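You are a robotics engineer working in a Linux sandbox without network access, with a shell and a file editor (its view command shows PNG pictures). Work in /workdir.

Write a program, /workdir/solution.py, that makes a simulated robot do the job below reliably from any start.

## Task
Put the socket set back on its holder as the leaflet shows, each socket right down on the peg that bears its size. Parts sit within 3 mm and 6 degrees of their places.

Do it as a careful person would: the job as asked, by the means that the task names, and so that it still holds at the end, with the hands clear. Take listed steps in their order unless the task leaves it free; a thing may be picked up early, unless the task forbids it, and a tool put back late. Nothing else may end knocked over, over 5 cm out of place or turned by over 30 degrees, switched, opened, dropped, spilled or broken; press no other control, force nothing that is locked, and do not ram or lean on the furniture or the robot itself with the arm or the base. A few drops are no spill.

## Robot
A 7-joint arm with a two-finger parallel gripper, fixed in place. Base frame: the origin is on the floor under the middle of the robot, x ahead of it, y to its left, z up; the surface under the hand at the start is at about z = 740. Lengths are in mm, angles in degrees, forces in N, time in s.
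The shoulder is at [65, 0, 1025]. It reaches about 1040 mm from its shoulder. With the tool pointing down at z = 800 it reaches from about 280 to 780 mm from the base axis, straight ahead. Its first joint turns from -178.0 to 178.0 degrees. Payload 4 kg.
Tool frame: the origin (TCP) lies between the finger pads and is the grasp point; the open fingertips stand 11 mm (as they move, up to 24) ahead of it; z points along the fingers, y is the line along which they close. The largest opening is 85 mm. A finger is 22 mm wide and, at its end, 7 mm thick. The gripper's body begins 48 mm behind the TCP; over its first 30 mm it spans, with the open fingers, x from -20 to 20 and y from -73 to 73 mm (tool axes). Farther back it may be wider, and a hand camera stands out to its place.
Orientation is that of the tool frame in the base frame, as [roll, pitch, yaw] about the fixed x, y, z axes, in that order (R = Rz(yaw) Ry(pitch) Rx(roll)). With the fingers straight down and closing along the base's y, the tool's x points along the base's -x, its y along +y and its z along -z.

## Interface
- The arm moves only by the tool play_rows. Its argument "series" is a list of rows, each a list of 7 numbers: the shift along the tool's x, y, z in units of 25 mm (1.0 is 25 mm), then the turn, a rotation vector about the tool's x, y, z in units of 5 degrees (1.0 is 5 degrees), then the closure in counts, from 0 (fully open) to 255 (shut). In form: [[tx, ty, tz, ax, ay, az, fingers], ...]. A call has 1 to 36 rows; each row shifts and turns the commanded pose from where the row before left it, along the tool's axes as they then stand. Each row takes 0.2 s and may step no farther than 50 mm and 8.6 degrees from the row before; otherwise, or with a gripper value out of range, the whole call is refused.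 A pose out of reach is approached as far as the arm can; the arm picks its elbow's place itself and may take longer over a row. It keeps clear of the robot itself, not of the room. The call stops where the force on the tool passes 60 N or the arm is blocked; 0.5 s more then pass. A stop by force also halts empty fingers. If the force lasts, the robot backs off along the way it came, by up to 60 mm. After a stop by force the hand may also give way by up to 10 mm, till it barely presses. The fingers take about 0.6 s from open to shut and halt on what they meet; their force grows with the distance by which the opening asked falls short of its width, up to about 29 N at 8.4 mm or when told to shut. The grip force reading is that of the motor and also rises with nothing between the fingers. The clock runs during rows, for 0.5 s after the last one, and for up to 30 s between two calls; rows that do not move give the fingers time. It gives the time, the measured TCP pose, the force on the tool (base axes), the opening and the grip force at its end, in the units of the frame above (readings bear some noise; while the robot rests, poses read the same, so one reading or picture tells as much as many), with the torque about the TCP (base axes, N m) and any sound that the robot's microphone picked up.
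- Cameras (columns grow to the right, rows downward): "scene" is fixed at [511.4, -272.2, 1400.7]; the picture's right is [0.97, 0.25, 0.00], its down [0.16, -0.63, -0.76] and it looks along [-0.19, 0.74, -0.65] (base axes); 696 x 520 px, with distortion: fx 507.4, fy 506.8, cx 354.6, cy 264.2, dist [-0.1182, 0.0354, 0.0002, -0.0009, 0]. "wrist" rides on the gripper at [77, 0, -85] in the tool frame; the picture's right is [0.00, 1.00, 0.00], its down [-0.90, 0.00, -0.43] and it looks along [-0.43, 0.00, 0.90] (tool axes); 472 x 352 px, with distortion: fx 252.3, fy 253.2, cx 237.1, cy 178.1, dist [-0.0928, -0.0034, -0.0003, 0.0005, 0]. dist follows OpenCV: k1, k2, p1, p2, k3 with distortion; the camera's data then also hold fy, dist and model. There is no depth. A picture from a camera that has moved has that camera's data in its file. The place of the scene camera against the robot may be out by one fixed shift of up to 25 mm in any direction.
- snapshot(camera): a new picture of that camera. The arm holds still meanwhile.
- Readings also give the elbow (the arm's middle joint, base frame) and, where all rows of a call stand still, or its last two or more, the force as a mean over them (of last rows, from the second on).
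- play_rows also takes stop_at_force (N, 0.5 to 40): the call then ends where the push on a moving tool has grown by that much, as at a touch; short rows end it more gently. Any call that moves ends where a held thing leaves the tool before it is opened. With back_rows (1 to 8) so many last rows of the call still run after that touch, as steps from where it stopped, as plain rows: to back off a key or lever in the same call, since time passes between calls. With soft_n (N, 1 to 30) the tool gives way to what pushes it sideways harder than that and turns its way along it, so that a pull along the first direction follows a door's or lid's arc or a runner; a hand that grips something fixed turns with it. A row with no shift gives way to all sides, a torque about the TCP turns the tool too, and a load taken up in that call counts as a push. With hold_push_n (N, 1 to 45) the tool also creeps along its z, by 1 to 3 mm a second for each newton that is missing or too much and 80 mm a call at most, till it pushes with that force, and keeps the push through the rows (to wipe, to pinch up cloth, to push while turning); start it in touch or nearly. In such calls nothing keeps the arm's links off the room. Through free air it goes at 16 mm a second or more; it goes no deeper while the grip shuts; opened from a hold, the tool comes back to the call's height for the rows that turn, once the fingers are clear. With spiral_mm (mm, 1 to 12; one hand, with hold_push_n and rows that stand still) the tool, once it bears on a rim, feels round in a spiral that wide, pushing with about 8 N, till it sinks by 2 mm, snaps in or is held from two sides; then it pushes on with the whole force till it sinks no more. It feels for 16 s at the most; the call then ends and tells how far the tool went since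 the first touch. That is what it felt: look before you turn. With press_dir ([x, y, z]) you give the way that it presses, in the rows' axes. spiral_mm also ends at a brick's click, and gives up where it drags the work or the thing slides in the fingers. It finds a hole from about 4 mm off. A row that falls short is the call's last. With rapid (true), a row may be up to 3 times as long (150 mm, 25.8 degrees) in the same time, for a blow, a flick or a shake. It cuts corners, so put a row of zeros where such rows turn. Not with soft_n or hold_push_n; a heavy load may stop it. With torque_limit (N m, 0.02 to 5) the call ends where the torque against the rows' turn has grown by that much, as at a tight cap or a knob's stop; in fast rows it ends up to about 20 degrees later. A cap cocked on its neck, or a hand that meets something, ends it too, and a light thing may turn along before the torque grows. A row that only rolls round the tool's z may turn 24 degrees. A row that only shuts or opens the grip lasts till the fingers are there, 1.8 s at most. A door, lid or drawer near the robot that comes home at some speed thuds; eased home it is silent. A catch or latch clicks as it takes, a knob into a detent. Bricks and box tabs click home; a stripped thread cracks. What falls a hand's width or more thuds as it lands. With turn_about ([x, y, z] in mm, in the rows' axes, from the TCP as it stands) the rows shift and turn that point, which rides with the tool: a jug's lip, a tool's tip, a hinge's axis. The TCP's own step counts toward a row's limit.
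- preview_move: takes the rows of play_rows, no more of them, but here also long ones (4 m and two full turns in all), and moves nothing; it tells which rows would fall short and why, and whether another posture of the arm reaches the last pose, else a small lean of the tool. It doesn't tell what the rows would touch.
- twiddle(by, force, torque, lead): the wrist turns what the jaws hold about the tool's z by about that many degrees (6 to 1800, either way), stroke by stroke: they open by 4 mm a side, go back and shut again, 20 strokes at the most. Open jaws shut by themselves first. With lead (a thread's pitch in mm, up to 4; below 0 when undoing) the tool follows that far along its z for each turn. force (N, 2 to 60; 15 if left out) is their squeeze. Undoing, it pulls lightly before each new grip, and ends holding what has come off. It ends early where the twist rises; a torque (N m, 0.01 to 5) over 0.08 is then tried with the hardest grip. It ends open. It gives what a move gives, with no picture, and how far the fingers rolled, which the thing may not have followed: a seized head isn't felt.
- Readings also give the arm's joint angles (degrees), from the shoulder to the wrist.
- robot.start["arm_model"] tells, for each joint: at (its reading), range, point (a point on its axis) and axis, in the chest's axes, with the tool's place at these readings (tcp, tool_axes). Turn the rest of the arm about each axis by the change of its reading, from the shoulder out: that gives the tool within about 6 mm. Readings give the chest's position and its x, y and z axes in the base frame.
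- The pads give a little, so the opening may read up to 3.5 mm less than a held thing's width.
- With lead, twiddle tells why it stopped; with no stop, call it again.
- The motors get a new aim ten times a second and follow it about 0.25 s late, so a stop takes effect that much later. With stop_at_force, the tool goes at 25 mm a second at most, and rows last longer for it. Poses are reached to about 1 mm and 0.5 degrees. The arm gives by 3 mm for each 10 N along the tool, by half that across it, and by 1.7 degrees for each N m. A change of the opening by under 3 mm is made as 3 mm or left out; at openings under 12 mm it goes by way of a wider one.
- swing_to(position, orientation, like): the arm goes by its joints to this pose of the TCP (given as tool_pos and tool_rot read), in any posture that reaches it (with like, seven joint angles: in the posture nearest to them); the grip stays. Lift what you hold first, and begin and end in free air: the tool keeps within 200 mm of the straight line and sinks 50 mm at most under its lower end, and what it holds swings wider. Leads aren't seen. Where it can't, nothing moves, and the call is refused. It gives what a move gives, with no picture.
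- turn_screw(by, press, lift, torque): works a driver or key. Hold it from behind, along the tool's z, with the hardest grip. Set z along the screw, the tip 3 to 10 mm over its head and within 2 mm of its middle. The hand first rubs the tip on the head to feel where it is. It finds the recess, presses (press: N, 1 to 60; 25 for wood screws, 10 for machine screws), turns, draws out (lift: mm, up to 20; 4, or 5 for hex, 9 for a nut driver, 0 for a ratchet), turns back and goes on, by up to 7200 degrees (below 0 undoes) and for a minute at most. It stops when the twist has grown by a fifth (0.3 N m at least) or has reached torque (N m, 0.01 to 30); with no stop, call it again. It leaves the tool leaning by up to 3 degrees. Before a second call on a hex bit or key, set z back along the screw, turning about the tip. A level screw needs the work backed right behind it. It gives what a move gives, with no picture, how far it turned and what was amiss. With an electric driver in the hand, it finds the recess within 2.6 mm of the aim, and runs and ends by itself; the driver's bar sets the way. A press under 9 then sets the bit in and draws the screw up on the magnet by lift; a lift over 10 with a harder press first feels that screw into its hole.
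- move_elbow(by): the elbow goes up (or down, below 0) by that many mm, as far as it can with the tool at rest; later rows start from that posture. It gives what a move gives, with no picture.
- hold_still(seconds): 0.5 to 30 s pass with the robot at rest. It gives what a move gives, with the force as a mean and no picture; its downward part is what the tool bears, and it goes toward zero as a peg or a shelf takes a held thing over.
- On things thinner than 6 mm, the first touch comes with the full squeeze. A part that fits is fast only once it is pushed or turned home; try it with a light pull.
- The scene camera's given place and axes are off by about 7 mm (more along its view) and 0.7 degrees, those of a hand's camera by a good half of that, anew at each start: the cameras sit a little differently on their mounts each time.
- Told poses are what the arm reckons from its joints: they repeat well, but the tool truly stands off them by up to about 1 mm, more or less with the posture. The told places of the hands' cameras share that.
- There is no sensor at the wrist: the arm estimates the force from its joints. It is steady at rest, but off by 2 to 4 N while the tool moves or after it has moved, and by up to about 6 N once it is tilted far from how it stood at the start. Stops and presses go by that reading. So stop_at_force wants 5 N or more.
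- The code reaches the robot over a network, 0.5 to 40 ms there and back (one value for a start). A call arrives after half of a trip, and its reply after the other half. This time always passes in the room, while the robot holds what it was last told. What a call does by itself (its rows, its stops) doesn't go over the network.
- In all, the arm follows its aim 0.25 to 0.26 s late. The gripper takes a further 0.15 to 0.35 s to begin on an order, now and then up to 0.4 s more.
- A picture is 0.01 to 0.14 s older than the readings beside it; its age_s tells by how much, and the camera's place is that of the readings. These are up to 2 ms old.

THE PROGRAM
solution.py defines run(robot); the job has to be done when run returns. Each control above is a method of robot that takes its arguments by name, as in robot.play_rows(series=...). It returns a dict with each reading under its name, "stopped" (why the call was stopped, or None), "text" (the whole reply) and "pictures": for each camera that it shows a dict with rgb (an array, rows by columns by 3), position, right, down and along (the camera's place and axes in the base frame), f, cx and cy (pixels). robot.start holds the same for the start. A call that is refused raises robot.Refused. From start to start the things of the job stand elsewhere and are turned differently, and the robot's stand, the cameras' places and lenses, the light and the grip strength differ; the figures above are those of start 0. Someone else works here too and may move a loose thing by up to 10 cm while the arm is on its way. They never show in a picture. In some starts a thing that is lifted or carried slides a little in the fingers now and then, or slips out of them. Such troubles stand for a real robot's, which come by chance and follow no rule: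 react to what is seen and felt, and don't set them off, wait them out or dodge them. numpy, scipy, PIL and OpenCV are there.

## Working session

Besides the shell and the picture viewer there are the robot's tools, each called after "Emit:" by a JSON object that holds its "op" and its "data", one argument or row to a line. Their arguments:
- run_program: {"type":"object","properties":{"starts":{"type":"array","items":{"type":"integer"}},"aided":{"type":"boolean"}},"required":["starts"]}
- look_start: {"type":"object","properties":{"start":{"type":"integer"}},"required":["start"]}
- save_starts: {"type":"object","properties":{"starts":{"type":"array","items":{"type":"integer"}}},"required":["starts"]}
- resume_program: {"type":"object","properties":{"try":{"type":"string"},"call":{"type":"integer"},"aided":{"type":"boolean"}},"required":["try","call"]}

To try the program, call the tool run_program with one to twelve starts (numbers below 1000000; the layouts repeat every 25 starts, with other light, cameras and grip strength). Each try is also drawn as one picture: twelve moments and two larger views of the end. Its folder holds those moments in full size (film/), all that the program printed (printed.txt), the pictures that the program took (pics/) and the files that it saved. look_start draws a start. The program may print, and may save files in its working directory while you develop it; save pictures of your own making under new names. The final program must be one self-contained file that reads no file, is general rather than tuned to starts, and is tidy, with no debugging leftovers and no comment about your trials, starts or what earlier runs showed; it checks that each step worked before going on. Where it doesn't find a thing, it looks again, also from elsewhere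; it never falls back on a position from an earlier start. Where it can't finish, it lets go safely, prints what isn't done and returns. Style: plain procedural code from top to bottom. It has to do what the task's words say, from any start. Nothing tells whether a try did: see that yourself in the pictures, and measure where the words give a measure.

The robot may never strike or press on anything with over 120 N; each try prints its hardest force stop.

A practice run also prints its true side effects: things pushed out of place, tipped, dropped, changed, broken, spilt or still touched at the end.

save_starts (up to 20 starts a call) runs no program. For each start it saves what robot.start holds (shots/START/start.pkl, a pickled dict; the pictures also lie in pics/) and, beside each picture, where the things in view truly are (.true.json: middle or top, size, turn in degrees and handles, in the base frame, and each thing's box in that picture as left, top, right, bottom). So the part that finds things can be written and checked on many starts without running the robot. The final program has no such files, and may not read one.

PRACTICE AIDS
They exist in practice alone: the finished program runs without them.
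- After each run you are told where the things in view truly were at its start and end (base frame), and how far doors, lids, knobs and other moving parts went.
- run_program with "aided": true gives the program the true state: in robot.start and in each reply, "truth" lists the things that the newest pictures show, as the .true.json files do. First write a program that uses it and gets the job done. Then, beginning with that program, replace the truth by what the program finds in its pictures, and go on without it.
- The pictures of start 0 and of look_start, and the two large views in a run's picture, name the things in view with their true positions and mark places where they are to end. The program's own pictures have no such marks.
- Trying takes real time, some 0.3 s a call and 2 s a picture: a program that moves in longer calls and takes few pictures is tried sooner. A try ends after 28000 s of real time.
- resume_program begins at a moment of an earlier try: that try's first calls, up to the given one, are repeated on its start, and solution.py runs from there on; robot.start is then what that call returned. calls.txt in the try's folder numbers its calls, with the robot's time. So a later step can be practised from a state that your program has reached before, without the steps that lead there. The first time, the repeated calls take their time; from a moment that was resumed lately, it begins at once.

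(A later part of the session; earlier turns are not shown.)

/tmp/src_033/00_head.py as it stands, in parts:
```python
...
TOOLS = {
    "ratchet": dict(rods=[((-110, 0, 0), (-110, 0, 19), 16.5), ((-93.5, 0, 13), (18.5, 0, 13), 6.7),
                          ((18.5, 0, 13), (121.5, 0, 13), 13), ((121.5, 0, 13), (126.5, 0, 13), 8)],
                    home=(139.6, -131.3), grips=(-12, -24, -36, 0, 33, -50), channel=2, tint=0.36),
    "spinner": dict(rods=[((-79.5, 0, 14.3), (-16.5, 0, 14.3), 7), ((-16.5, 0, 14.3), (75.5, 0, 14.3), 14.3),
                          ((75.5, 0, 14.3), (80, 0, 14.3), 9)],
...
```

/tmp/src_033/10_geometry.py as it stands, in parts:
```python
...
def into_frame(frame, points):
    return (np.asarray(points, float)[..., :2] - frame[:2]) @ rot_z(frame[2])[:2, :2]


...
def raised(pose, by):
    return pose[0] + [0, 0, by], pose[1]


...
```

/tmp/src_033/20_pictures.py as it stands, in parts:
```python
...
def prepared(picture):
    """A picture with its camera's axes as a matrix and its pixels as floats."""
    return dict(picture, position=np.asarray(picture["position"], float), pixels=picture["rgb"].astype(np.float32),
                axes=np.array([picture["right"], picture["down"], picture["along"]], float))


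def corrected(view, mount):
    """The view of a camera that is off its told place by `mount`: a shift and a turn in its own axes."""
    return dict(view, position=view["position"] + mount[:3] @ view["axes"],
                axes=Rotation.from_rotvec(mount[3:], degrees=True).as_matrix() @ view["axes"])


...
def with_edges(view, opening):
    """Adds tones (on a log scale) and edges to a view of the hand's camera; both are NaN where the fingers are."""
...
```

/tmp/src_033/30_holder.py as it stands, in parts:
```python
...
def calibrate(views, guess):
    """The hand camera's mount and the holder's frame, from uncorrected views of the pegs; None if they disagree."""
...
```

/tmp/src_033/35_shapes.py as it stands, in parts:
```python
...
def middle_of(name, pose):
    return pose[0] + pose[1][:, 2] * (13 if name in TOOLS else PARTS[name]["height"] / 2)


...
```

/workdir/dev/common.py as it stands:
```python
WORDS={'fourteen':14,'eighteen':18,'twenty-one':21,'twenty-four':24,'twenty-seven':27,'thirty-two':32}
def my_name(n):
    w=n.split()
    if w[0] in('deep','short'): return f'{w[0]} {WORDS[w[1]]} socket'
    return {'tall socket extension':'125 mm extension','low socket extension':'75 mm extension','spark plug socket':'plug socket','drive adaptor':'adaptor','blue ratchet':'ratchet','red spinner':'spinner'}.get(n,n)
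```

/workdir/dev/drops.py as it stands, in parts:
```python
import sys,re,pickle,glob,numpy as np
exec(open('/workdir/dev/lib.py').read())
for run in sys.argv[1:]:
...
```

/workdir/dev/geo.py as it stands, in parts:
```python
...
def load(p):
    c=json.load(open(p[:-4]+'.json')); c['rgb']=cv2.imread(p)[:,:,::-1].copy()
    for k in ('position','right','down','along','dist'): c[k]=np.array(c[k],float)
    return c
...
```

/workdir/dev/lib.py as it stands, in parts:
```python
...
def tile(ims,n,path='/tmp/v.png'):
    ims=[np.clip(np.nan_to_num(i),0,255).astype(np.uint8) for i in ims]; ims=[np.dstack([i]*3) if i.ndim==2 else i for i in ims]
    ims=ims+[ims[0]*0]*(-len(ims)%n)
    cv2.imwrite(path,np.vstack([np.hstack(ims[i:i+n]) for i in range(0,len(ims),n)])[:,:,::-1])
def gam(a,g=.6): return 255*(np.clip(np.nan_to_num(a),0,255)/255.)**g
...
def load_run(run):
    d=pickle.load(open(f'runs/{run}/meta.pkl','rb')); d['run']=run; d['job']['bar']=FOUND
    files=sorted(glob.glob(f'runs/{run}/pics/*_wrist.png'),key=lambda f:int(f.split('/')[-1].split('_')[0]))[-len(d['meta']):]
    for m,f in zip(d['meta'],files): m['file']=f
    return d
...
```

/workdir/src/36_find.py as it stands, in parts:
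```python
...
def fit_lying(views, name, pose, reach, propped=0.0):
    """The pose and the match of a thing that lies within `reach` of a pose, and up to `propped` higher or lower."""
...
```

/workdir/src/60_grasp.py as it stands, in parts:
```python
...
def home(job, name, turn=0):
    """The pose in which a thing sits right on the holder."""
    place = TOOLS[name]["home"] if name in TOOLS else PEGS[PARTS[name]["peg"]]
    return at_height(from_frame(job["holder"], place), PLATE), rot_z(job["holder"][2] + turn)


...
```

Emit:
{"op": "run_program", "data": {
  "starts": [100,102,104,106,108,110,112,114,116,118,120,122],
  "aided": false
}}

```text
start 100: the program ran to its end; ended at 1575 s after 1120 calls; force stops 0; side effects: none; picture: runs/036_start100/film.png
truly, at the start (base frame, mm): deep fourteen socket middle [645.0, 275.0, 773.0], turned -45.0 degrees; short fourteen socket middle [543.0, 344.0, 759.0], turned 42.0 degrees; deep eighteen socket middle [99.0, 502.0, 773.0], turned -107.0 degrees; short eighteen socket middle [549.0, 237.0, 759.0], turned 78.0 degrees; deep twenty-one socket middle [602.0, 441.0, 773.0], turned -127.0 degrees; short twenty-one socket middle [428.0, 215.0, 759.0], turned -10.0 degrees; deep twenty-four socket middle [66.0, 555.0, 773.0], turned 64.0 degrees; short twenty-four socket middle [247.0, 645.0, 759.0], turned 38.0 degrees; deep twenty-seven socket middle [187.0, 610.0, 773.0], turned 78.0 degrees; short twenty-seven socket middle [579.0, 123.0, 759.0], turned -61.0 degrees; deep thirty-two socket middle [466.0, 81.0, 773.0], turned 135.0 degrees; short thirty-two socket middle [18.0, 504.0, 759.0], turned 126.0 degrees; tall socket extension middle [144.0, 572.0, 803.0], turned -67.0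 degrees; low socket extension middle [358.0, 170.0, 778.0], turned 16.0 degrees; spark plug socket middle [93.0, 700.0, 772.0], turned -151.0 degrees; drive adaptor middle [330.0, 698.0, 760.0], turned 13.0 degrees
truly, at the end (base frame, mm): deep fourteen socket middle [362.0, 543.0, 785.0], turned 136.0 degrees; short fourteen socket middle [315.0, 496.0, 771.0], turned -136.0 degrees; deep eighteen socket middle [388.0, 517.0, 785.0], turned -44.0 degrees; short eighteen socket middle [342.0, 471.0, 771.0], turned 45.0 degrees; deep twenty-one socket middle [417.0, 489.0, 785.0], turned 137.0 degrees; short twenty-one socket middle [370.0, 442.0, 771.0], turned 135.0 degrees; deep twenty-four socket middle [448.0, 457.0, 785.0], turned -43.0 degrees; short twenty-four socket middle [401.0, 410.0, 771.0], turned 48.0 degrees; deep twenty-seven socket middle [483.0, 423.0, 785.0], turned -44.0 degrees; short twenty-seven socket middle [436.0, 376.0, 771.0], turned -136.0 degrees; deep thirty-two socket middle [520.0, 385.0, 785.0], turned -45.0 degrees; short thirty-two socket middle [474.0, 338.0, 771.0], turned 136.0 degrees; tall socket extension middle [311.0, 594.0, 815.0], turned -45.0 degrees; low socket extension middle [337.0, 568.0, 790.0], turned 46.0 degrees; spark plug socket middle [265.0, 547.0, 784.0], turned -135.0 degrees; drive adaptor middle [291.0, 521.0, 772.0], turned -44.0 degrees
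The socket set is back on its holder.

start 102: the program ran to its end; ended at 1441 s after 1072 calls; force stops 0; side effects: none; picture: runs/036_start102/film.png
truly, at the start (base frame, mm): deep fourteen socket middle [607.0, 351.0, 773.0], turned 137.0 degrees; short fourteen socket middle [698.0, 443.0, 759.0], turned -125.0 degrees; deep eighteen socket middle [44.0, 550.0, 773.0], turned 157.0 degrees; short eighteen socket middle [456.0, 317.0, 759.0], turned 118.0 degrees; deep twenty-one socket middle [576.0, 408.0, 773.0], turned -180.0 degrees; short twenty-one socket middle [488.0, 263.0, 759.0], turned -16.0 degrees; deep twenty-four socket middle [61.0, 694.0, 773.0], turned -134.0 degrees; short twenty-four socket middle [298.0, 801.0, 759.0], turned 111.0 degrees; deep twenty-seven socket middle [161.0, 642.0, 773.0], turned -42.0 degrees; short twenty-seven socket middle [412.0, 211.0, 759.0], turned -12.0 degrees; deep thirty-two socket middle [463.0, 146.0, 773.0], turned -86.0 degrees; short thirty-two socket middle [-24.0, 627.0, 759.0], turned -19.0 degrees; tall socket extension middle [113.0, 514.0, 803.0], turned -85.0 degrees; low socket extension middle [224.0, 240.0, 778.0], turned 165.0 degrees; spark plug socket middle [283.0, 678.0, 772.0], turned 59.0 degrees; drive adaptor middle [-22.0, 538.0, 760.0], turned 47.0 degrees
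truly, at the end (base frame, mm): deep fourteen socket middle [327.0, 578.0, 785.0], turned -46.0 degrees; short fourteen socket middle [280.0, 532.0, 771.0], turned 136.0 degrees; deep eighteen socket middle [353.0, 553.0, 785.0], turned -134.0 degrees; short eighteen socket middle [306.0, 506.0, 771.0], turned 137.0 degrees; deep twenty-one socket middle [381.0, 524.0, 785.0], turned -44.0 degrees; short twenty-one socket middle [335.0, 477.0, 771.0], turned 45.0 degrees; deep twenty-four socket middle [413.0, 492.0, 785.0], turned 136.0 degrees; short twenty-four socket middle [366.0, 446.0, 771.0], turned 45.0 degrees; deep twenty-seven socket middle [447.0, 458.0, 785.0], turned 134.0 degrees; short twenty-seven socket middle [400.0, 412.0, 771.0], turned 46.0 degrees; deep thirty-two socket middle [485.0, 420.0, 785.0], turned -45.0 degrees; short thirty-two socket middle [438.0, 373.0, 771.0], turned -134.0 degrees; tall socket extension middle [276.0, 629.0, 815.0], turned -44.0 degrees; low socket extension middle [302.0, 603.0, 790.0], turned -136.0 degrees; spark plug socket middle [229.0, 583.0, 784.0], turned -44.0 degrees; drive adaptor middle [255.0, 556.0, 772.0], turned -45.0 degrees
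The socket set is back on its holder.

start 104: the program ran to its end; ended at 1395 s after 1017 calls; force stops 0; side effects: none; picture: runs/036_start104/film.png
truly, at the start (base frame, mm): deep fourteen socket middle [554.0, 198.0, 773.0], turned -170.0 degrees; short fourteen socket middle [750.0, 325.0, 759.0], turned 87.0 degrees; deep eighteen socket middle [184.0, 385.0, 773.0], turned -44.0 degrees; short eighteen socket middle [674.0, 320.0, 759.0], turned -88.0 degrees; deep twenty-one socket middle [624.0, 441.0, 773.0], turned -33.0 degrees; short twenty-one socket middle [439.0, 230.0, 759.0], turned -84.0 degrees; deep twenty-four socket middle [122.0, 589.0, 773.0], turned -41.0 degrees; short twenty-four socket middle [323.0, 667.0, 759.0], turned -156.0 degrees; deep twenty-seven socket middle [290.0, 584.0, 773.0], turned -104.0 degrees; short twenty-seven socket middle [599.0, 274.0, 759.0], turned -141.0 degrees; deep thirty-two socket middle [514.0, 75.0, 773.0], turned -115.0 degrees; short thirty-two socket middle [155.0, 491.0, 759.0], turned -102.0 degrees; tall socket extension middle [223.0, 513.0, 803.0], turned -86.0 degrees; low socket extension middle [468.0, 168.0, 778.0], turned 44.0 degrees; spark plug socket middle [246.0, 676.0, 772.0], turned 33.0 degrees; drive adaptor middle [425.0, 616.0, 760.0], turned 57.0 degrees
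truly, at the end (base frame, mm): deep fourteen socket middle [433.0, 543.0, 785.0], turned -45.0 degrees; short fourteen socket middle [386.0, 496.0, 771.0], turned 45.0 degrees; deep eighteen socket middle [459.0, 517.0, 785.0], turned 44.0 degrees; short eighteen socket middle [412.0, 470.0, 771.0], turned -135.0 degrees; deep twenty-one socket middle [487.0, 488.0, 785.0], turned -42.0 degrees; short twenty-one socket middle [441.0, 442.0, 771.0], turned -136.0 degrees; deep twenty-four socket middle [519.0, 457.0, 785.0], turned 135.0 degrees; short twenty-four socket middle [472.0, 410.0, 771.0], turned -134.0 degrees; deep twenty-seven socket middle [553.0, 423.0, 785.0], turned 134.0 degrees; short twenty-seven socket middle [507.0, 376.0, 771.0], turned 137.0 degrees; deep thirty-two socket middle [591.0, 385.0, 785.0], turned 136.0 degrees; short thirty-two socket middle [544.0, 338.0, 771.0], turned -45.0 degrees; tall socket extension middle [382.0, 594.0, 815.0], turned -45.0 degrees; low socket extension middle [408.0, 568.0, 790.0], turned 132.0 degrees; spark plug socket middle [335.0, 547.0, 784.0], turned -45.0 degrees; drive adaptor middle [361.0, 521.0, 772.0], turned 135.0 degrees
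The socket set is back on its holder.

start 106: the program ran to its end; ended at 1878 s after 1399 calls; force stops 0; side effects: none; picture: runs/036_start106/film.png
truly, at the start (base frame, mm): deep fourteen socket middle [540.0, 167.0, 773.0], turned 172.0 degrees; short fourteen socket middle [655.0, 360.0, 759.0], turned -45.0 degrees; deep eighteen socket middle [117.0, 502.0, 773.0], turned -142.0 degrees; short eighteen socket middle [555.0, 307.0, 759.0], turned 161.0 degrees; deep twenty-one socket middle [601.0, 388.0, 773.0], turned 96.0 degrees; short twenty-one socket middle [309.0, 241.0, 759.0], turned 69.0 degrees; deep twenty-four socket middle [142.0, 456.0, 773.0], turned -48.0 degrees; short twenty-four socket middle [310.0, 685.0, 759.0], turned -34.0 degrees; deep twenty-seven socket middle [257.0, 652.0, 773.0], turned 34.0 degrees; short twenty-seven socket middle [603.0, 270.0, 759.0], turned -111.0 degrees; deep thirty-two socket middle [419.0, 191.0, 773.0], turned -154.0 degrees; short thirty-two socket middle [-35.0, 619.0, 759.0], turned 50.0 degrees; tall socket extension middle [162.0, 611.0, 803.0], turned -82.0 degrees; low socket extension middle [757.0, 314.0, 778.0], turned 137.0 degrees; spark plug socket middle [198.0, 707.0, 772.0], turned -37.0 degrees; drive adaptor middle [129.0, 770.0, 760.0], turned 162.0 degrees
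truly, at the end (base frame, mm): deep fourteen socket middle [398.0, 579.0, 785.0], turned -44.0 degrees; short fourteen socket middle [351.0, 532.0, 771.0], turned 135.0 degrees; deep eighteen socket middle [424.0, 553.0, 785.0], turned -135.0 degrees; short eighteen socket middle [377.0, 506.0, 771.0], turned 46.0 degrees; deep twenty-one socket middle [452.0, 524.0, 785.0], turned -135.0 degrees; short twenty-one socket middle [405.0, 477.0, 771.0], turned 47.0 degrees; deep twenty-four socket middle [484.0, 493.0, 785.0], turned 135.0 degrees; short twenty-four socket middle [437.0, 446.0, 771.0], turned -46.0 degrees; deep twenty-seven socket middle [518.0, 458.0, 785.0], turned -47.0 degrees; short twenty-seven socket middle [471.0, 412.0, 771.0], turned -45.0 degrees; deep thirty-two socket middle [556.0, 420.0, 785.0], turned 135.0 degrees; short thirty-two socket middle [509.0, 374.0, 771.0], turned -45.0 degrees; tall socket extension middle [347.0, 630.0, 815.0], turned -136.0 degrees; low socket extension middle [372.0, 603.0, 790.0], turned 136.0 degrees; spark plug socket middle [300.0, 584.0, 784.0], turned -44.0 degrees; drive adaptor middle [326.0, 557.0, 772.0], turned 136.0 degrees
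The socket set is back on its holder.

start 108: the program ran to its end; ended at 1485 s after 1095 calls; force stops 0; side effects: none; picture: runs/036_start108/film.png
truly, at the start (base frame, mm): deep fourteen socket middle [589.0, 355.0, 773.0], turned 120.0 degrees; short fourteen socket middle [537.0, 280.0, 759.0], turned -5.0 degrees; deep eighteen socket middle [117.0, 479.0, 773.0], turned 3.0 degrees; short eighteen socket middle [453.0, 276.0, 759.0], turned -99.0 degrees; deep twenty-one socket middle [529.0, 388.0, 773.0], turned -144.0 degrees; short twenty-one socket middle [368.0, 236.0, 759.0], turned 148.0 degrees; deep twenty-four socket middle [125.0, 682.0, 773.0], turned -123.0 degrees; short twenty-four socket middle [239.0, 726.0, 759.0], turned 76.0 degrees; deep twenty-seven socket middle [175.0, 592.0, 773.0], turned -40.0 degrees; short twenty-seven socket middle [483.0, 182.0, 759.0], turned -152.0 degrees; deep thirty-two socket middle [364.0, 151.0, 773.0], turned 47.0 degrees; short thirty-two socket middle [36.0, 587.0, 759.0], turned -105.0 degrees; tall socket extension middle [103.0, 555.0, 803.0], turned -88.0 degrees; low socket extension middle [559.0, 200.0, 778.0], turned 82.0 degrees; spark plug socket middle [60.0, 708.0, 772.0], turned 150.0 degrees; drive adaptor middle [228.0, 650.0, 760.0], turned -50.0 degrees
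truly, at the end (base frame, mm): deep fourteen socket middle [327.0, 579.0, 785.0], turned -134.0 degrees; short fourteen socket middle [280.0, 532.0, 771.0], turned 46.0 degrees; deep eighteen socket middle [353.0, 553.0, 785.0], turned 45.0 degrees; short eighteen socket middle [306.0, 506.0, 771.0], turned 45.0 degrees; deep twenty-one socket middle [381.0, 524.0, 785.0], turned -43.0 degrees; short twenty-one socket middle [335.0, 477.0, 771.0], turned 137.0 degrees; deep twenty-four socket middle [413.0, 492.0, 785.0], turned 137.0 degrees; short twenty-four socket middle [366.0, 446.0, 771.0], turned 135.0 degrees; deep twenty-seven socket middle [447.0, 458.0, 785.0], turned 137.0 degrees; short twenty-seven socket middle [401.0, 412.0, 771.0], turned -45.0 degrees; deep thirty-two socket middle [485.0, 420.0, 785.0], turned -45.0 degrees; short thirty-two socket middle [438.0, 374.0, 771.0], turned -134.0 degrees; tall socket extension middle [276.0, 630.0, 815.0], turned -46.0 degrees; low socket extension middle [302.0, 603.0, 790.0], turned 132.0 degrees; spark plug socket middle [229.0, 583.0, 784.0], turned -135.0 degrees; drive adaptor middle [255.0, 557.0, 772.0], turned -45.0 degrees
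The socket set is back on its holder.

start 110: the program ran to its end; ended at 2362 s after 1609 calls; force stops 0; side effects: none; picture: runs/036_start110/film.png
truly, at the start (base frame, mm): deep fourteen socket middle [643.0, 254.0, 773.0], turned 171.0 degrees; short fourteen socket middle [710.0, 383.0, 759.0], turned 177.0 degrees; deep eighteen socket middle [217.0, 571.0, 773.0], turned 14.0 degrees; short eighteen socket middle [652.0, 351.0, 759.0], turned -50.0 degrees; deep twenty-one socket middle [619.0, 466.0, 773.0], turned -83.0 degrees; short twenty-one socket middle [437.0, 211.0, 759.0], turned 156.0 degrees; deep twenty-four socket middle [216.0, 676.0, 773.0], turned 31.0 degrees; short twenty-four socket middle [400.0, 687.0, 759.0], turned 115.0 degrees; deep twenty-seven socket middle [296.0, 627.0, 773.0], turned -39.0 degrees; short twenty-seven socket middle [692.0, 209.0, 759.0], turned 27.0 degrees; deep thirty-two socket middle [497.0, 110.0, 773.0], turned -16.0 degrees; short thirty-two socket middle [73.0, 534.0, 759.0], turned -29.0 degrees; tall socket extension middle [178.0, 510.0, 803.0], turned -59.0 degrees; low socket extension middle [418.0, 145.0, 778.0], turned 3.0 degrees; spark plug socket middle [323.0, 717.0, 772.0], turned -48.0 degrees; drive adaptor middle [60.0, 633.0, 760.0], turned -172.0 degrees
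truly, at the end (base frame, mm): deep fourteen socket middle [433.0, 543.0, 785.0], turned -45.0 degrees; short fourteen socket middle [386.0, 496.0, 771.0], turned 136.0 degrees; deep eighteen socket middle [459.0, 517.0, 785.0], turned -44.0 degrees; short eighteen socket middle [412.0, 470.0, 771.0], turned -45.0 degrees; deep twenty-one socket middle [487.0, 489.0, 785.0], turned -132.0 degrees; short twenty-one socket middle [441.0, 442.0, 771.0], turned 47.0 degrees; deep twenty-four socket middle [519.0, 457.0, 785.0], turned -43.0 degrees; short twenty-four socket middle [472.0, 410.0, 771.0], turned 137.0 degrees; deep twenty-seven socket middle [553.0, 423.0, 785.0], turned 137.0 degrees; short twenty-seven socket middle [507.0, 376.0, 771.0], turned 45.0 degrees; deep thirty-two socket middle [591.0, 385.0, 785.0], turned -44.0 degrees; short thirty-two socket middle [544.0, 338.0, 771.0], turned -46.0 degrees; tall socket extension middle [382.0, 594.0, 815.0], turned -46.0 degrees; low socket extension middle [408.0, 568.0, 790.0], turned 45.0 degrees; spark plug socket middle [335.0, 548.0, 784.0], turned -136.0 degrees; drive adaptor middle [362.0, 521.0, 772.0], turned 45.0 degrees
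The socket set is back on its holder.

start 112: the program ran to its end; ended at 1751 s after 1213 calls; force stops 0; side effects: none; picture: runs/036_start112/film.png
truly, at the start (base frame, mm): deep fourteen socket middle [708.0, 157.0, 773.0], turned -151.0 degrees; short fourteen socket middle [823.0, 286.0, 759.0], turned -35.0 degrees; deep eighteen socket middle [186.0, 296.0, 773.0], turned -119.0 degrees; short eighteen socket middle [721.0, 310.0, 759.0], turned -135.0 degrees; deep twenty-one socket middle [757.0, 418.0, 773.0], turned -74.0 degrees; short twenty-one socket middle [545.0, 200.0, 759.0], turned -121.0 degrees; deep twenty-four socket middle [128.0, 595.0, 773.0], turned -20.0 degrees; short twenty-four socket middle [332.0, 639.0, 759.0], turned -137.0 degrees; deep twenty-seven socket middle [262.0, 579.0, 773.0], turned 60.0 degrees; short twenty-seven socket middle [609.0, 60.0, 759.0], turned -64.0 degrees; deep thirty-two socket middle [550.0, 6.0, 773.0], turned 20.0 degrees; short thirty-two socket middle [66.0, 521.0, 759.0], turned -1.0 degrees; tall socket extension middle [327.0, 524.0, 803.0], turned -102.0 degrees; low socket extension middle [677.0, 366.0, 778.0], turned 161.0 degrees; spark plug socket middle [253.0, 692.0, 772.0], turned -56.0 degrees; drive adaptor middle [123.0, 466.0, 760.0], turned 52.0 degrees
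truly, at the end (base frame, mm): deep fourteen socket middle [433.0, 473.0, 785.0], turned -45.0 degrees; short fourteen socket middle [386.0, 426.0, 771.0], turned 46.0 degrees; deep eighteen socket middle [459.0, 447.0, 785.0], turned 136.0 degrees; short eighteen socket middle [412.0, 400.0, 771.0], turned -45.0 degrees; deep twenty-one socket middle [487.0, 418.0, 785.0], turned 45.0 degrees; short twenty-one socket middle [441.0, 371.0, 771.0], turned -137.0 degrees; deep twenty-four socket middle [519.0, 386.0, 785.0], turned -43.0 degrees; short twenty-four socket middle [472.0, 340.0, 771.0], turned -45.0 degrees; deep twenty-seven socket middle [553.0, 352.0, 785.0], turned -45.0 degrees; short twenty-seven socket middle [507.0, 305.0, 771.0], turned 45.0 degrees; deep thirty-two socket middle [591.0, 314.0, 785.0], turned -44.0 degrees; short thirty-two socket middle [545.0, 268.0, 771.0], turned 45.0 degrees; tall socket extension middle [382.0, 523.0, 815.0], turned -45.0 degrees; low socket extension middle [408.0, 497.0, 790.0], turned -134.0 degrees; spark plug socket middle [335.0, 477.0, 784.0], turned -134.0 degrees; drive adaptor middle [361.0, 451.0, 772.0], turned -45.0 degrees
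The socket set is back on its holder.

start 114: the program ran to its end; ended at 2264 s after 1476 calls; force stops 0; side effects: none; picture: runs/036_start114/film.png
truly, at the start (base frame, mm): deep fourteen socket middle [405.0, -185.0, 773.0], turned 147.0 degrees; short fourteen socket middle [612.0, -299.0, 759.0], turned -128.0 degrees; deep eighteen socket middle [346.0, 301.0, 773.0], turned -118.0 degrees; short eighteen socket middle [551.0, -142.0, 759.0], turned 49.0 degrees; deep twenty-one socket middle [564.0, -203.0, 773.0], turned -116.0 degrees; short twenty-one socket middle [314.0, -168.0, 759.0], turned -77.0 degrees; deep twenty-four socket middle [416.0, 334.0, 773.0], turned 95.0 degrees; short twenty-four socket middle [636.0, 269.0, 759.0], turned 170.0 degrees; deep twenty-seven socket middle [491.0, 301.0, 773.0], turned -94.0 degrees; short twenty-seven socket middle [464.0, -264.0, 759.0], turned -150.0 degrees; deep thirty-two socket middle [327.0, -307.0, 773.0], turned 89.0 degrees; short thirty-two socket middle [316.0, 383.0, 759.0], turned -35.0 degrees; tall socket extension middle [508.0, 236.0, 803.0], turned -92.0 degrees; low socket extension middle [340.0, -109.0, 778.0], turned -150.0 degrees; spark plug socket middle [606.0, 331.0, 772.0], turned 10.0 degrees; drive adaptor middle [644.0, 171.0, 760.0], turned 7.0 degrees
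truly, at the end (base frame, mm): deep fourteen socket middle [591.0, 128.0, 785.0], turned 89.0 degrees; short fourteen socket middle [524.0, 128.0, 771.0], turned -1.0 degrees; deep eighteen socket middle [590.0, 91.0, 785.0], turned 91.0 degrees; short eighteen socket middle [524.0, 91.0, 771.0], turned 89.0 degrees; deep twenty-one socket middle [590.0, 51.0, 785.0], turned -89.0 degrees; short twenty-one socket middle [524.0, 51.0, 771.0], turned 0.0 degrees; deep twenty-four socket middle [590.0, 6.0, 785.0], turned -90.0 degrees; short twenty-four socket middle [524.0, 7.0, 771.0], turned 90.0 degrees; deep twenty-seven socket middle [590.0, -42.0, 785.0], turned 90.0 degrees; short twenty-seven socket middle [524.0, -42.0, 771.0], turned 0.0 degrees; deep thirty-two socket middle [590.0, -96.0, 785.0], turned -88.0 degrees; short thirty-two socket middle [524.0, -96.0, 771.0], turned 0.0 degrees; tall socket extension middle [590.0, 200.0, 815.0], turned -92.0 degrees; low socket extension middle [590.0, 163.0, 790.0], turned 179.0 degrees; spark plug socket middle [524.0, 200.0, 784.0], turned -89.0 degrees; drive adaptor middle [524.0, 163.0, 772.0], turned -1.0 degrees
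The socket set is back on its holder.

start 116: the program ran to its end; ended at 1657 s after 1129 calls; force stops 0; side effects: none; picture: runs/036_start116/film.png
truly, at the start (base frame, mm): deep fourteen socket middle [415.0, -137.0, 773.0], turned 55.0 degrees; short fourteen socket middle [670.0, -217.0, 759.0], turned 114.0 degrees; deep eighteen socket middle [296.0, 346.0, 773.0], turned -159.0 degrees; short eighteen socket middle [533.0, -140.0, 759.0], turned 85.0 degrees; deep twenty-one socket middle [611.0, -130.0, 773.0], turned 163.0 degrees; short twenty-one socket middle [483.0, -106.0, 759.0], turned -123.0 degrees; deep twenty-four socket middle [369.0, 494.0, 773.0], turned 35.0 degrees; short twenty-four socket middle [574.0, 376.0, 759.0], turned 74.0 degrees; deep twenty-seven socket middle [490.0, 367.0, 773.0], turned 78.0 degrees; short twenty-seven socket middle [374.0, -230.0, 759.0], turned -10.0 degrees; deep thirty-two socket middle [324.0, -131.0, 773.0], turned -103.0 degrees; short thirty-two socket middle [343.0, 423.0, 759.0], turned -115.0 degrees; tall socket extension middle [356.0, 307.0, 803.0], turned -98.0 degrees; low socket extension middle [547.0, -206.0, 778.0], turned -99.0 degrees; spark plug socket middle [488.0, 442.0, 772.0], turned 58.0 degrees; drive adaptor middle [673.0, 355.0, 760.0], turned 159.0 degrees
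truly, at the end (base frame, mm): deep fourteen socket middle [590.0, 178.0, 785.0], turned 89.0 degrees; short fourteen socket middle [524.0, 178.0, 771.0], turned -91.0 degrees; deep eighteen socket middle [590.0, 141.0, 785.0], turned -89.0 degrees; short eighteen socket middle [524.0, 141.0, 771.0], turned 179.0 degrees; deep twenty-one socket middle [590.0, 101.0, 785.0], turned -90.0 degrees; short twenty-one socket middle [524.0, 101.0, 771.0], turned -88.0 degrees; deep twenty-four socket middle [590.0, 56.0, 785.0], turned -90.0 degrees; short twenty-four socket middle [524.0, 56.0, 771.0], turned 91.0 degrees; deep twenty-seven socket middle [590.0, 8.0, 785.0], turned -89.0 degrees; short twenty-seven socket middle [524.0, 8.0, 771.0], turned -1.0 degrees; deep thirty-two socket middle [590.0, -46.0, 785.0], turned -88.0 degrees; short thirty-two socket middle [524.0, -46.0, 771.0], turned -90.0 degrees; tall socket extension middle [590.0, 250.0, 815.0], turned -90.0 degrees; low socket extension middle [590.0, 213.0, 790.0], turned -90.0 degrees; spark plug socket middle [524.0, 250.0, 784.0], turned 90.0 degrees; drive adaptor middle [524.0, 213.0, 772.0], turned 1.0 degrees
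The socket set is back on its holder.

start 118: the program ran to its end; ended at 1439 s after 1071 calls; force stops 0; side effects: none; picture: runs/036_start118/film.png
truly, at the start (base frame, mm): deep fourteen socket middle [378.0, 313.0, 773.0], turned 51.0 degrees; short fourteen socket middle [526.0, 459.0, 759.0], turned 19.0 degrees; deep eighteen socket middle [-34.0, 515.0, 773.0], turned 110.0 degrees; short eighteen socket middle [515.0, 310.0, 759.0], turned 67.0 degrees; deep twenty-one socket middle [454.0, 518.0, 773.0], turned -83.0 degrees; short twenty-one socket middle [441.0, 308.0, 759.0], turned 22.0 degrees; deep twenty-four socket middle [18.0, 650.0, 773.0], turned 28.0 degrees; short twenty-four socket middle [302.0, 673.0, 759.0], turned -122.0 degrees; deep twenty-seven socket middle [163.0, 683.0, 773.0], turned -8.0 degrees; short twenty-seven socket middle [492.0, 229.0, 759.0], turned -97.0 degrees; deep thirty-two socket middle [436.0, 168.0, 773.0], turned -86.0 degrees; short thirty-two socket middle [-100.0, 608.0, 759.0], turned 142.0 degrees; tall socket extension middle [79.0, 619.0, 803.0], turned -88.0 degrees; low socket extension middle [452.0, 395.0, 778.0], turned 68.0 degrees; spark plug socket middle [274.0, 745.0, 772.0], turned -161.0 degrees; drive adaptor middle [50.0, 750.0, 760.0], turned -86.0 degrees
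truly, at the end (base frame, mm): deep fourteen socket middle [291.0, 614.0, 785.0], turned 135.0 degrees; short fourteen socket middle [245.0, 568.0, 771.0], turned 135.0 degrees; deep eighteen socket middle [317.0, 588.0, 785.0], turned 134.0 degrees; short eighteen socket middle [271.0, 541.0, 771.0], turned 136.0 degrees; deep twenty-one socket middle [346.0, 559.0, 785.0], turned -42.0 degrees; short twenty-one socket middle [299.0, 513.0, 771.0], turned -45.0 degrees; deep twenty-four socket middle [377.0, 528.0, 785.0], turned 137.0 degrees; short twenty-four socket middle [331.0, 482.0, 771.0], turned -135.0 degrees; deep twenty-seven socket middle [412.0, 494.0, 785.0], turned -44.0 degrees; short twenty-seven socket middle [365.0, 447.0, 771.0], turned -44.0 degrees; deep thirty-two socket middle [450.0, 456.0, 785.0], turned 45.0 degrees; short thirty-two socket middle [403.0, 409.0, 771.0], turned 45.0 degrees; tall socket extension middle [240.0, 665.0, 815.0], turned 46.0 degrees; low socket extension middle [267.0, 639.0, 790.0], turned 132.0 degrees; spark plug socket middle [194.0, 618.0, 784.0], turned 136.0 degrees; drive adaptor middle [220.0, 592.0, 772.0], turned -47.0 degrees
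The socket set is back on its holder.

start 120: the program ran to its end; ended at 1483 s after 1020 calls; force stops 0; side effects: none; picture: runs/036_start120/film.png
truly, at the start (base frame, mm): deep fourteen socket middle [430.0, -99.0, 773.0], turned -93.0 degrees; short fourteen socket middle [578.0, -150.0, 759.0], turned 176.0 degrees; deep eighteen socket middle [378.0, 201.0, 773.0], turned -162.0 degrees; short eighteen socket middle [529.0, -51.0, 759.0], turned 5.0 degrees; deep twenty-one socket middle [609.0, -81.0, 773.0], turned -2.0 degrees; short twenty-one socket middle [377.0, -3.0, 759.0], turned 27.0 degrees; deep twenty-four socket middle [443.0, 502.0, 773.0], turned -89.0 degrees; short twenty-four socket middle [657.0, 403.0, 759.0], turned -107.0 degrees; deep twenty-seven socket middle [509.0, 369.0, 773.0], turned -43.0 degrees; short twenty-seven socket middle [464.0, -165.0, 759.0], turned 163.0 degrees; deep thirty-two socket middle [378.0, -187.0, 773.0], turned 149.0 degrees; short thirty-two socket middle [371.0, 492.0, 759.0], turned 3.0 degrees; tall socket extension middle [448.0, 337.0, 803.0], turned -149.0 degrees; low socket extension middle [520.0, -199.0, 778.0], turned -155.0 degrees; spark plug socket middle [502.0, 429.0, 772.0], turned -57.0 degrees; drive adaptor middle [599.0, 465.0, 760.0], turned -114.0 degrees
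truly, at the end (base frame, mm): deep fourteen socket middle [590.0, 228.0, 785.0], turned 89.0 degrees; short fourteen socket middle [524.0, 228.0, 771.0], turned -90.0 degrees; deep eighteen socket middle [590.0, 192.0, 785.0], turned -90.0 degrees; short eighteen socket middle [524.0, 191.0, 771.0], turned -180.0 degrees; deep twenty-one socket middle [590.0, 151.0, 785.0], turned 90.0 degrees; short twenty-one socket middle [524.0, 151.0, 771.0], turned -91.0 degrees; deep twenty-four socket middle [590.0, 106.0, 785.0], turned -90.0 degrees; short twenty-four socket middle [524.0, 107.0, 771.0], turned -89.0 degrees; deep twenty-seven socket middle [590.0, 58.0, 785.0], turned -90.0 degrees; short twenty-seven socket middle [524.0, 58.0, 771.0], turned 92.0 degrees; deep thirty-two socket middle [590.0, 4.0, 785.0], turned 179.0 degrees; short thirty-two socket middle [524.0, 4.0, 771.0], turned -90.0 degrees; tall socket extension middle [590.0, 300.0, 815.0], turned 178.0 degrees; low socket extension middle [590.0, 263.0, 790.0], turned 179.0 degrees; spark plug socket middle [524.0, 300.0, 784.0], turned 3.0 degrees; drive adaptor middle [524.0, 263.0, 772.0], turned 179.0 degrees
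The socket set is back on its holder.

start 122: the program ran to its end; ended at 2270 s after 1507 calls; force stops 0; side effects: none; picture: runs/036_start122/film.png
truly, at the start (base frame, mm): deep fourteen socket middle [625.0, -94.0, 773.0], turned -73.0 degrees; short fourteen socket middle [721.0, -179.0, 759.0], turned 9.0 degrees; deep eighteen socket middle [274.0, 307.0, 773.0], turned -89.0 degrees; short eighteen socket middle [509.0, -110.0, 759.0], turned 128.0 degrees; deep twenty-one socket middle [645.0, 3.0, 773.0], turned -19.0 degrees; short twenty-one socket middle [372.0, -106.0, 759.0], turned 53.0 degrees; deep twenty-four socket middle [424.0, 377.0, 773.0], turned 91.0 degrees; short twenty-four socket middle [657.0, 209.0, 759.0], turned 157.0 degrees; deep twenty-seven socket middle [542.0, 321.0, 773.0], turned -29.0 degrees; short twenty-seven socket middle [479.0, -243.0, 759.0], turned -137.0 degrees; deep thirty-two socket middle [383.0, -174.0, 773.0], turned -83.0 degrees; short thirty-two socket middle [339.0, 407.0, 759.0], turned -152.0 degrees; tall socket extension middle [521.0, 378.0, 803.0], turned -109.0 degrees; low socket extension middle [304.0, -63.0, 778.0], turned -108.0 degrees; spark plug socket middle [546.0, 460.0, 772.0], turned -72.0 degrees; drive adaptor middle [613.0, 326.0, 760.0], turned -132.0 degrees
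truly, at the end (base frame, mm): deep fourteen socket middle [590.0, 178.0, 785.0], turned 91.0 degrees; short fourteen socket middle [524.0, 178.0, 771.0], turned 91.0 degrees; deep eighteen socket middle [590.0, 141.0, 785.0], turned -90.0 degrees; short eighteen socket middle [524.0, 141.0, 771.0], turned -90.0 degrees; deep twenty-one socket middle [590.0, 101.0, 785.0], turned 90.0 degrees; short twenty-one socket middle [524.0, 101.0, 771.0], turned -180.0 degrees; deep twenty-four socket middle [590.0, 57.0, 785.0], turned -90.0 degrees; short twenty-four socket middle [524.0, 56.0, 771.0], turned 87.0 degrees; deep twenty-seven socket middle [590.0, 8.0, 785.0], turned -89.0 degrees; short twenty-seven socket middle [524.0, 8.0, 771.0], turned -179.0 degrees; deep thirty-two socket middle [590.0, -46.0, 785.0], turned -89.0 degrees; short thirty-two socket middle [524.0, -46.0, 771.0], turned 91.0 degrees; tall socket extension middle [590.0, 250.0, 815.0], turned -90.0 degrees; low socket extension middle [590.0, 213.0, 790.0], turned -89.0 degrees; spark plug socket middle [525.0, 251.0, 784.0], turned -88.0 degrees; drive adaptor middle [524.0, 213.0, 772.0], turned 91.0 degrees
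The socket set is back on its holder.
```

```bash
cd /workdir; cat src/*.py | cmp - solution.py && echo "solution = final build"; ls runs/036_start100 runs/036_start100/film; head -5 runs/036_start100/calls.txt; ls runs/036_start100/pics | tail -4; for r in runs/036_*; do echo $r $(cat $r/printed.txt) holds=$(grep -c hold_still $r/calls.txt); done; python -c "
from PIL import Image;print(Image.open('runs/036_start100/film.png').size)"
```

```text
solution = final build
runs/036_start100:
calls.txt
film
film.png
pics
printed.txt
solution.py

runs/036_start100/film:
00_0s.png
01_53s.png
02_89s.png
03_164s.png
04_257s.png
05_357s.png
06_552s.png
07_731s.png
08_905s.png
09_1128s.png
10_1318s.png
11_1575s.png
1 1.8 s play_rows
2 9.6 s swing_to
3 12.4 s swing_to
4 12.4 s snapshot
5 15.2 s swing_to
976_wrist.json
976_wrist.png
979_wrist.json
979_wrist.png
runs/036_start100 The socket set is back on its holder. holds=0
runs/036_start102 The socket set is back on its holder. holds=0
runs/036_start104 The socket set is back on its holder. holds=0
runs/036_start106 The socket set is back on its holder. holds=1
runs/036_start108 The socket set is back on its holder. holds=0
runs/036_start110 The socket set is back on its holder. holds=4
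runs/036_start112 The socket set is back on its holder. holds=0
runs/036_start114 The socket set is back on its holder. holds=3
runs/036_start116 The socket set is back on its holder. holds=1
runs/036_start118 The socket set is back on its holder. holds=0
runs/036_start120 The socket set is back on its holder. holds=0
runs/036_start122 The socket set is back on its holder. holds=4
(1280, 1000)
```

View /workdir/runs/036_start110/film.png

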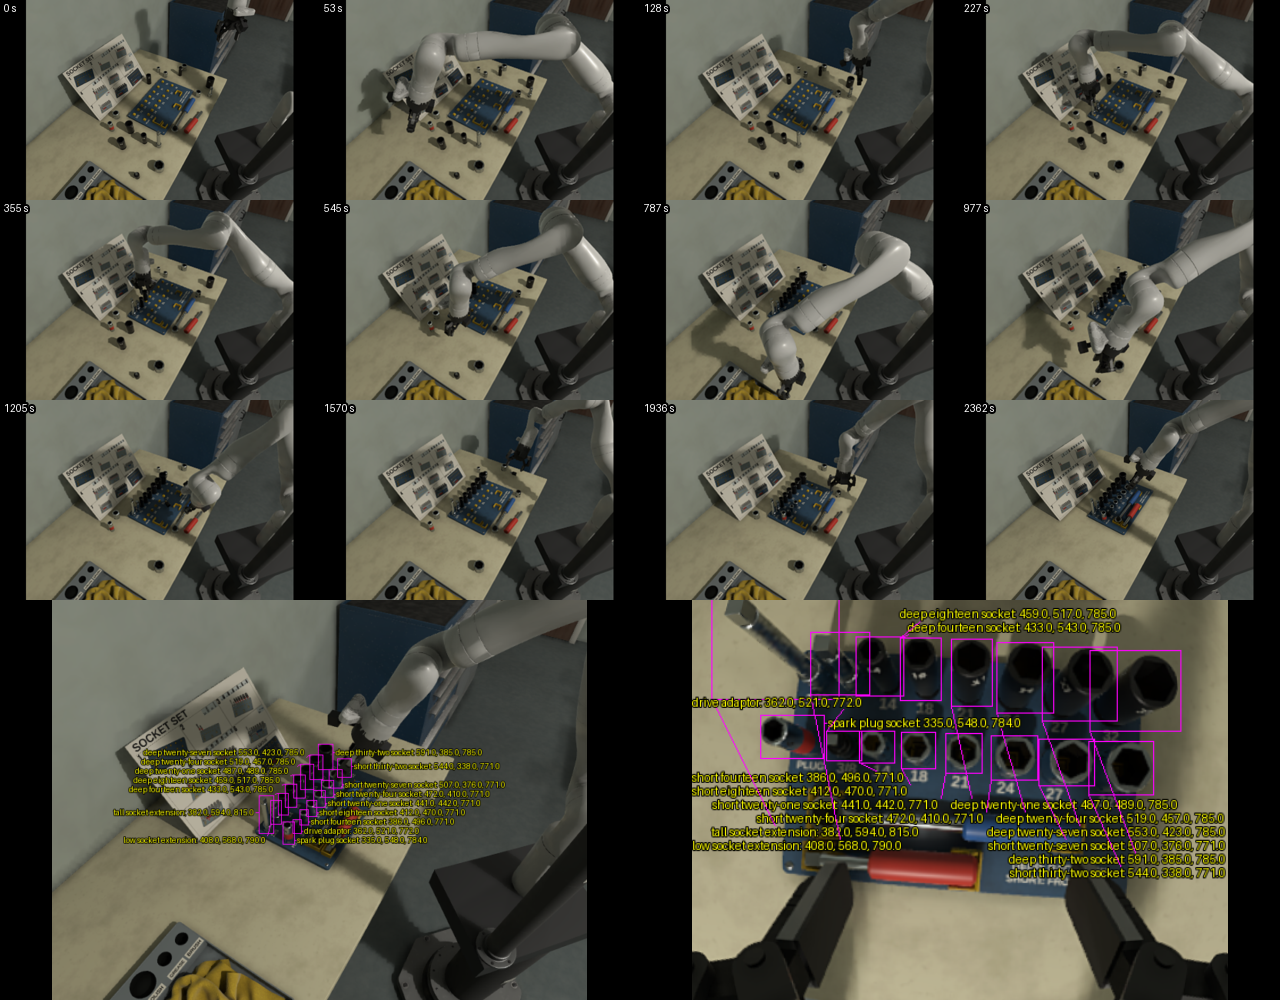

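```bash
cd /workdir; cat > /tmp/c.py <<'EOF'
exec(open('dev/lib.py').read())
ims=[]
for run in sorted(glob.glob('runs/036_*')):
    files=sorted(glob.glob(f'{run}/pics/*_wrist.png'),key=lambda f:int(f.split('/')[-1].split('_')[0]))
    im=cv2.imread(files[-1])[:,:,::-1].copy(); im=gam(im,.7).astype(np.uint8)[:300,40:440].copy(); cv2.putText(im,run[-3:],(4,294),0,.6,(255,255,0),2); ims.append(im)
tile(ims,4)
print(open(files[-1][:-3]+'json').read()[:700]); print([f.split('/')[-1] for f in files[:4]])
EOF
python /tmp/c.py
```

```text
{"position": [481.6, 101.4, 1040.2], "right": [0.2378, -0.9713, -0.0019], "down": [-0.9712, -0.2378, 0.0102], "along": [-0.0103, -0.0006, -1.0], "f": 252.3, "cx": 237.1, "cy": 178.1, "fy": 253.2, "dist": [-0.0928, -0.0034, -0.0003, 0.0005, 0], "model": "radial", "age_s": 0.034}
['000_wrist.png', '005_wrist.png', '009_wrist.png', '018_wrist.png']
```

View /tmp/v.png

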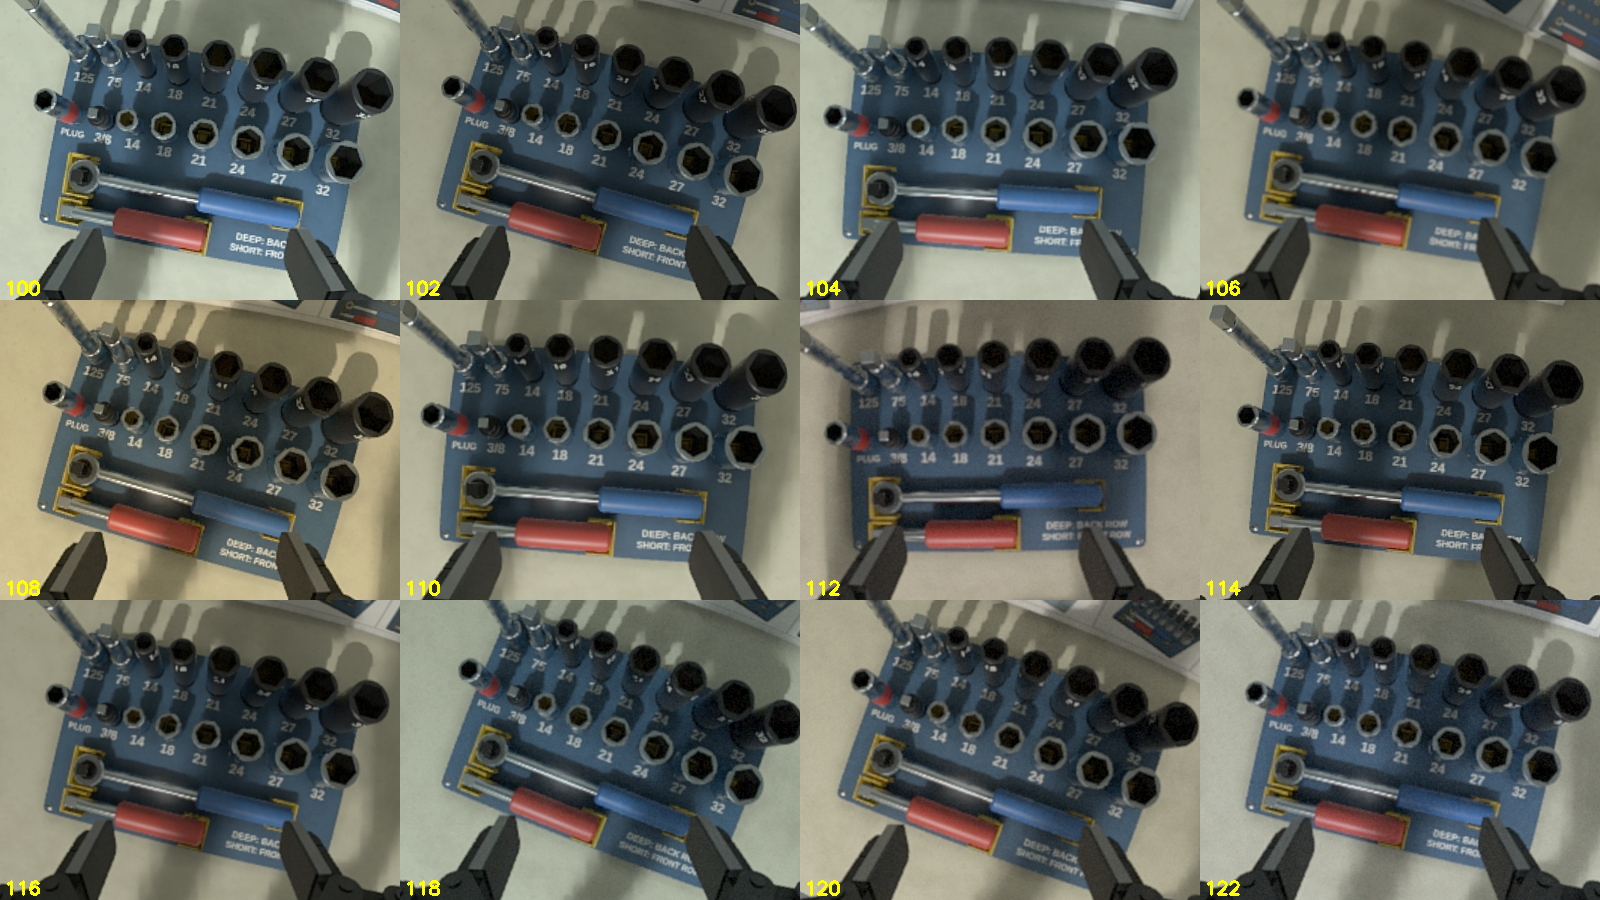

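```bash
cd /workdir; cat > /tmp/d.py <<'EOF'
exec(open('dev/lib.py').read())
def ld(f): return with_edges(prepared(dict(json.load(open(f[:-3]+'json')),rgb=cv2.imread(f)[:,:,::-1].copy())),85)
for run in sys.argv[1:]:
    files=sorted(glob.glob(f'{run}/pics/*_wrist.png'),key=lambda f:int(f.split('/')[-1].split('_')[0]))
    first=[ld(f) for f in files[1:23]]
    mount,holder=next(filter(None,(calibrate(first,d*np.eye(6)[2]) for d in (0,15,-15))))
    job=dict(holder=holder); views=[corrected(ld(f),mount) for f in files[-11:]]; out=''
    for n in TOOLS:
        h=home(job,n); p,s=fit_lying(views,n,raised(h,3),5,6)
        e=into_frame(holder,middle_of(n,p))-into_frame(holder,middle_of(n,h)); dz=middle_of(n,p)[2]-middle_of(n,h)[2]
        out+=f" | {n} du,dv,dz {e[0]:.1f} {e[1]:.1f} {dz:.1f} turn {Rotation.from_matrix(p[1].T@h[1]).magnitude()*57.3:.1f} match {s:.2f}"
    print(run[-3:],np.round(holder,1),out,flush=True)
EOF
(python /tmp/d.py runs/036_start10* runs/036_start110 > /tmp/d1.txt 2>&1 & python /tmp/d.py runs/036_start11[2-8] runs/036_start12* > /tmp/d2.txt 2>&1; wait); cat /tmp/d1.txt /tmp/d2.txt; for r in 106 110 114 116 122; do echo $r $(grep hold_still runs/036_start$r/calls.txt | awk '{print $1"@"$2}'); done
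```

```text
100 [311.  594.3 -45. ]  | ratchet du,dv,dz 0.6 0.0 -1.0 turn 0.4 match 0.87 | spinner du,dv,dz 1.2 1.3 4.6 turn 1.3 match 0.91
102 [276.  630.7 -45. ]  | ratchet du,dv,dz 0.2 1.3 -1.3 turn 0.3 match 0.86 | spinner du,dv,dz 0.9 -0.2 0.9 turn 0.1 match 0.95
104 [380.7 594.6 -45. ]  | ratchet du,dv,dz 0.3 -0.1 -0.7 turn 0.0 match 0.86 | spinner du,dv,dz -0.2 0.7 2.3 turn 1.4 match 0.89
106 [346.3 629.4 -45. ]  | ratchet du,dv,dz 0.6 0.6 -0.4 turn 0.8 match 0.78 | spinner du,dv,dz 0.6 0.6 -2.1 turn 1.5 match 0.70
108 [276.6 630.4 -45. ]  | ratchet du,dv,dz 0.0 1.0 -2.2 turn 0.5 match 0.84 | spinner du,dv,dz 0.4 0.2 1.3 turn 1.2 match 0.92
110 [382.  594.6 -45. ]  | ratchet du,dv,dz -0.1 0.9 -0.9 turn 0.4 match 0.88 | spinner du,dv,dz 1.1 -0.2 1.1 turn 1.6 match 0.92
112 [381.5 524.8 -44.9]  | ratchet du,dv,dz -0.7 1.6 -1.3 turn 0.9 match 0.82 | spinner du,dv,dz 0.0 0.8 3.0 turn 2.9 match 0.76
114 [590.6 200.8 -90. ]  | ratchet du,dv,dz 0.7 0.9 -1.5 turn 0.5 match 0.84 | spinner du,dv,dz -0.4 0.6 3.2 turn 2.5 match 0.89
116 [590.7 250.5 -90. ]  | ratchet du,dv,dz 0.4 -0.1 -1.6 turn 0.5 match 0.87 | spinner du,dv,dz 0.1 0.9 -1.2 turn 1.5 match 0.83
118 [239.7 666.1 -45. ]  | ratchet du,dv,dz -0.3 0.7 -1.3 turn 0.4 match 0.83 | spinner du,dv,dz -0.7 0.5 -1.0 turn 0.2 match 0.85
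120 [591.2 301.  -90. ]  | ratchet du,dv,dz -0.0 1.3 -1.5 turn 0.6 match 0.82 | spinner du,dv,dz 0.4 0.6 -0.5 turn 0.8 match 0.86
122 [590.6 251.  -90. ]  | ratchet du,dv,dz -0.0 0.2 -1.0 turn 0.2 match 0.85 | spinner du,dv,dz -0.4 -0.0 0.2 turn 0.8 match 0.78
106 906@1200.1
110 582@811.3 735@1105.3 823@1277.9 925@1442.9
114 195@331.6 966@1428.1 1062@1600.1
116 190@329.6
122 469@687.2 710@1012.8 1022@1444.5 1353@2011.0
```

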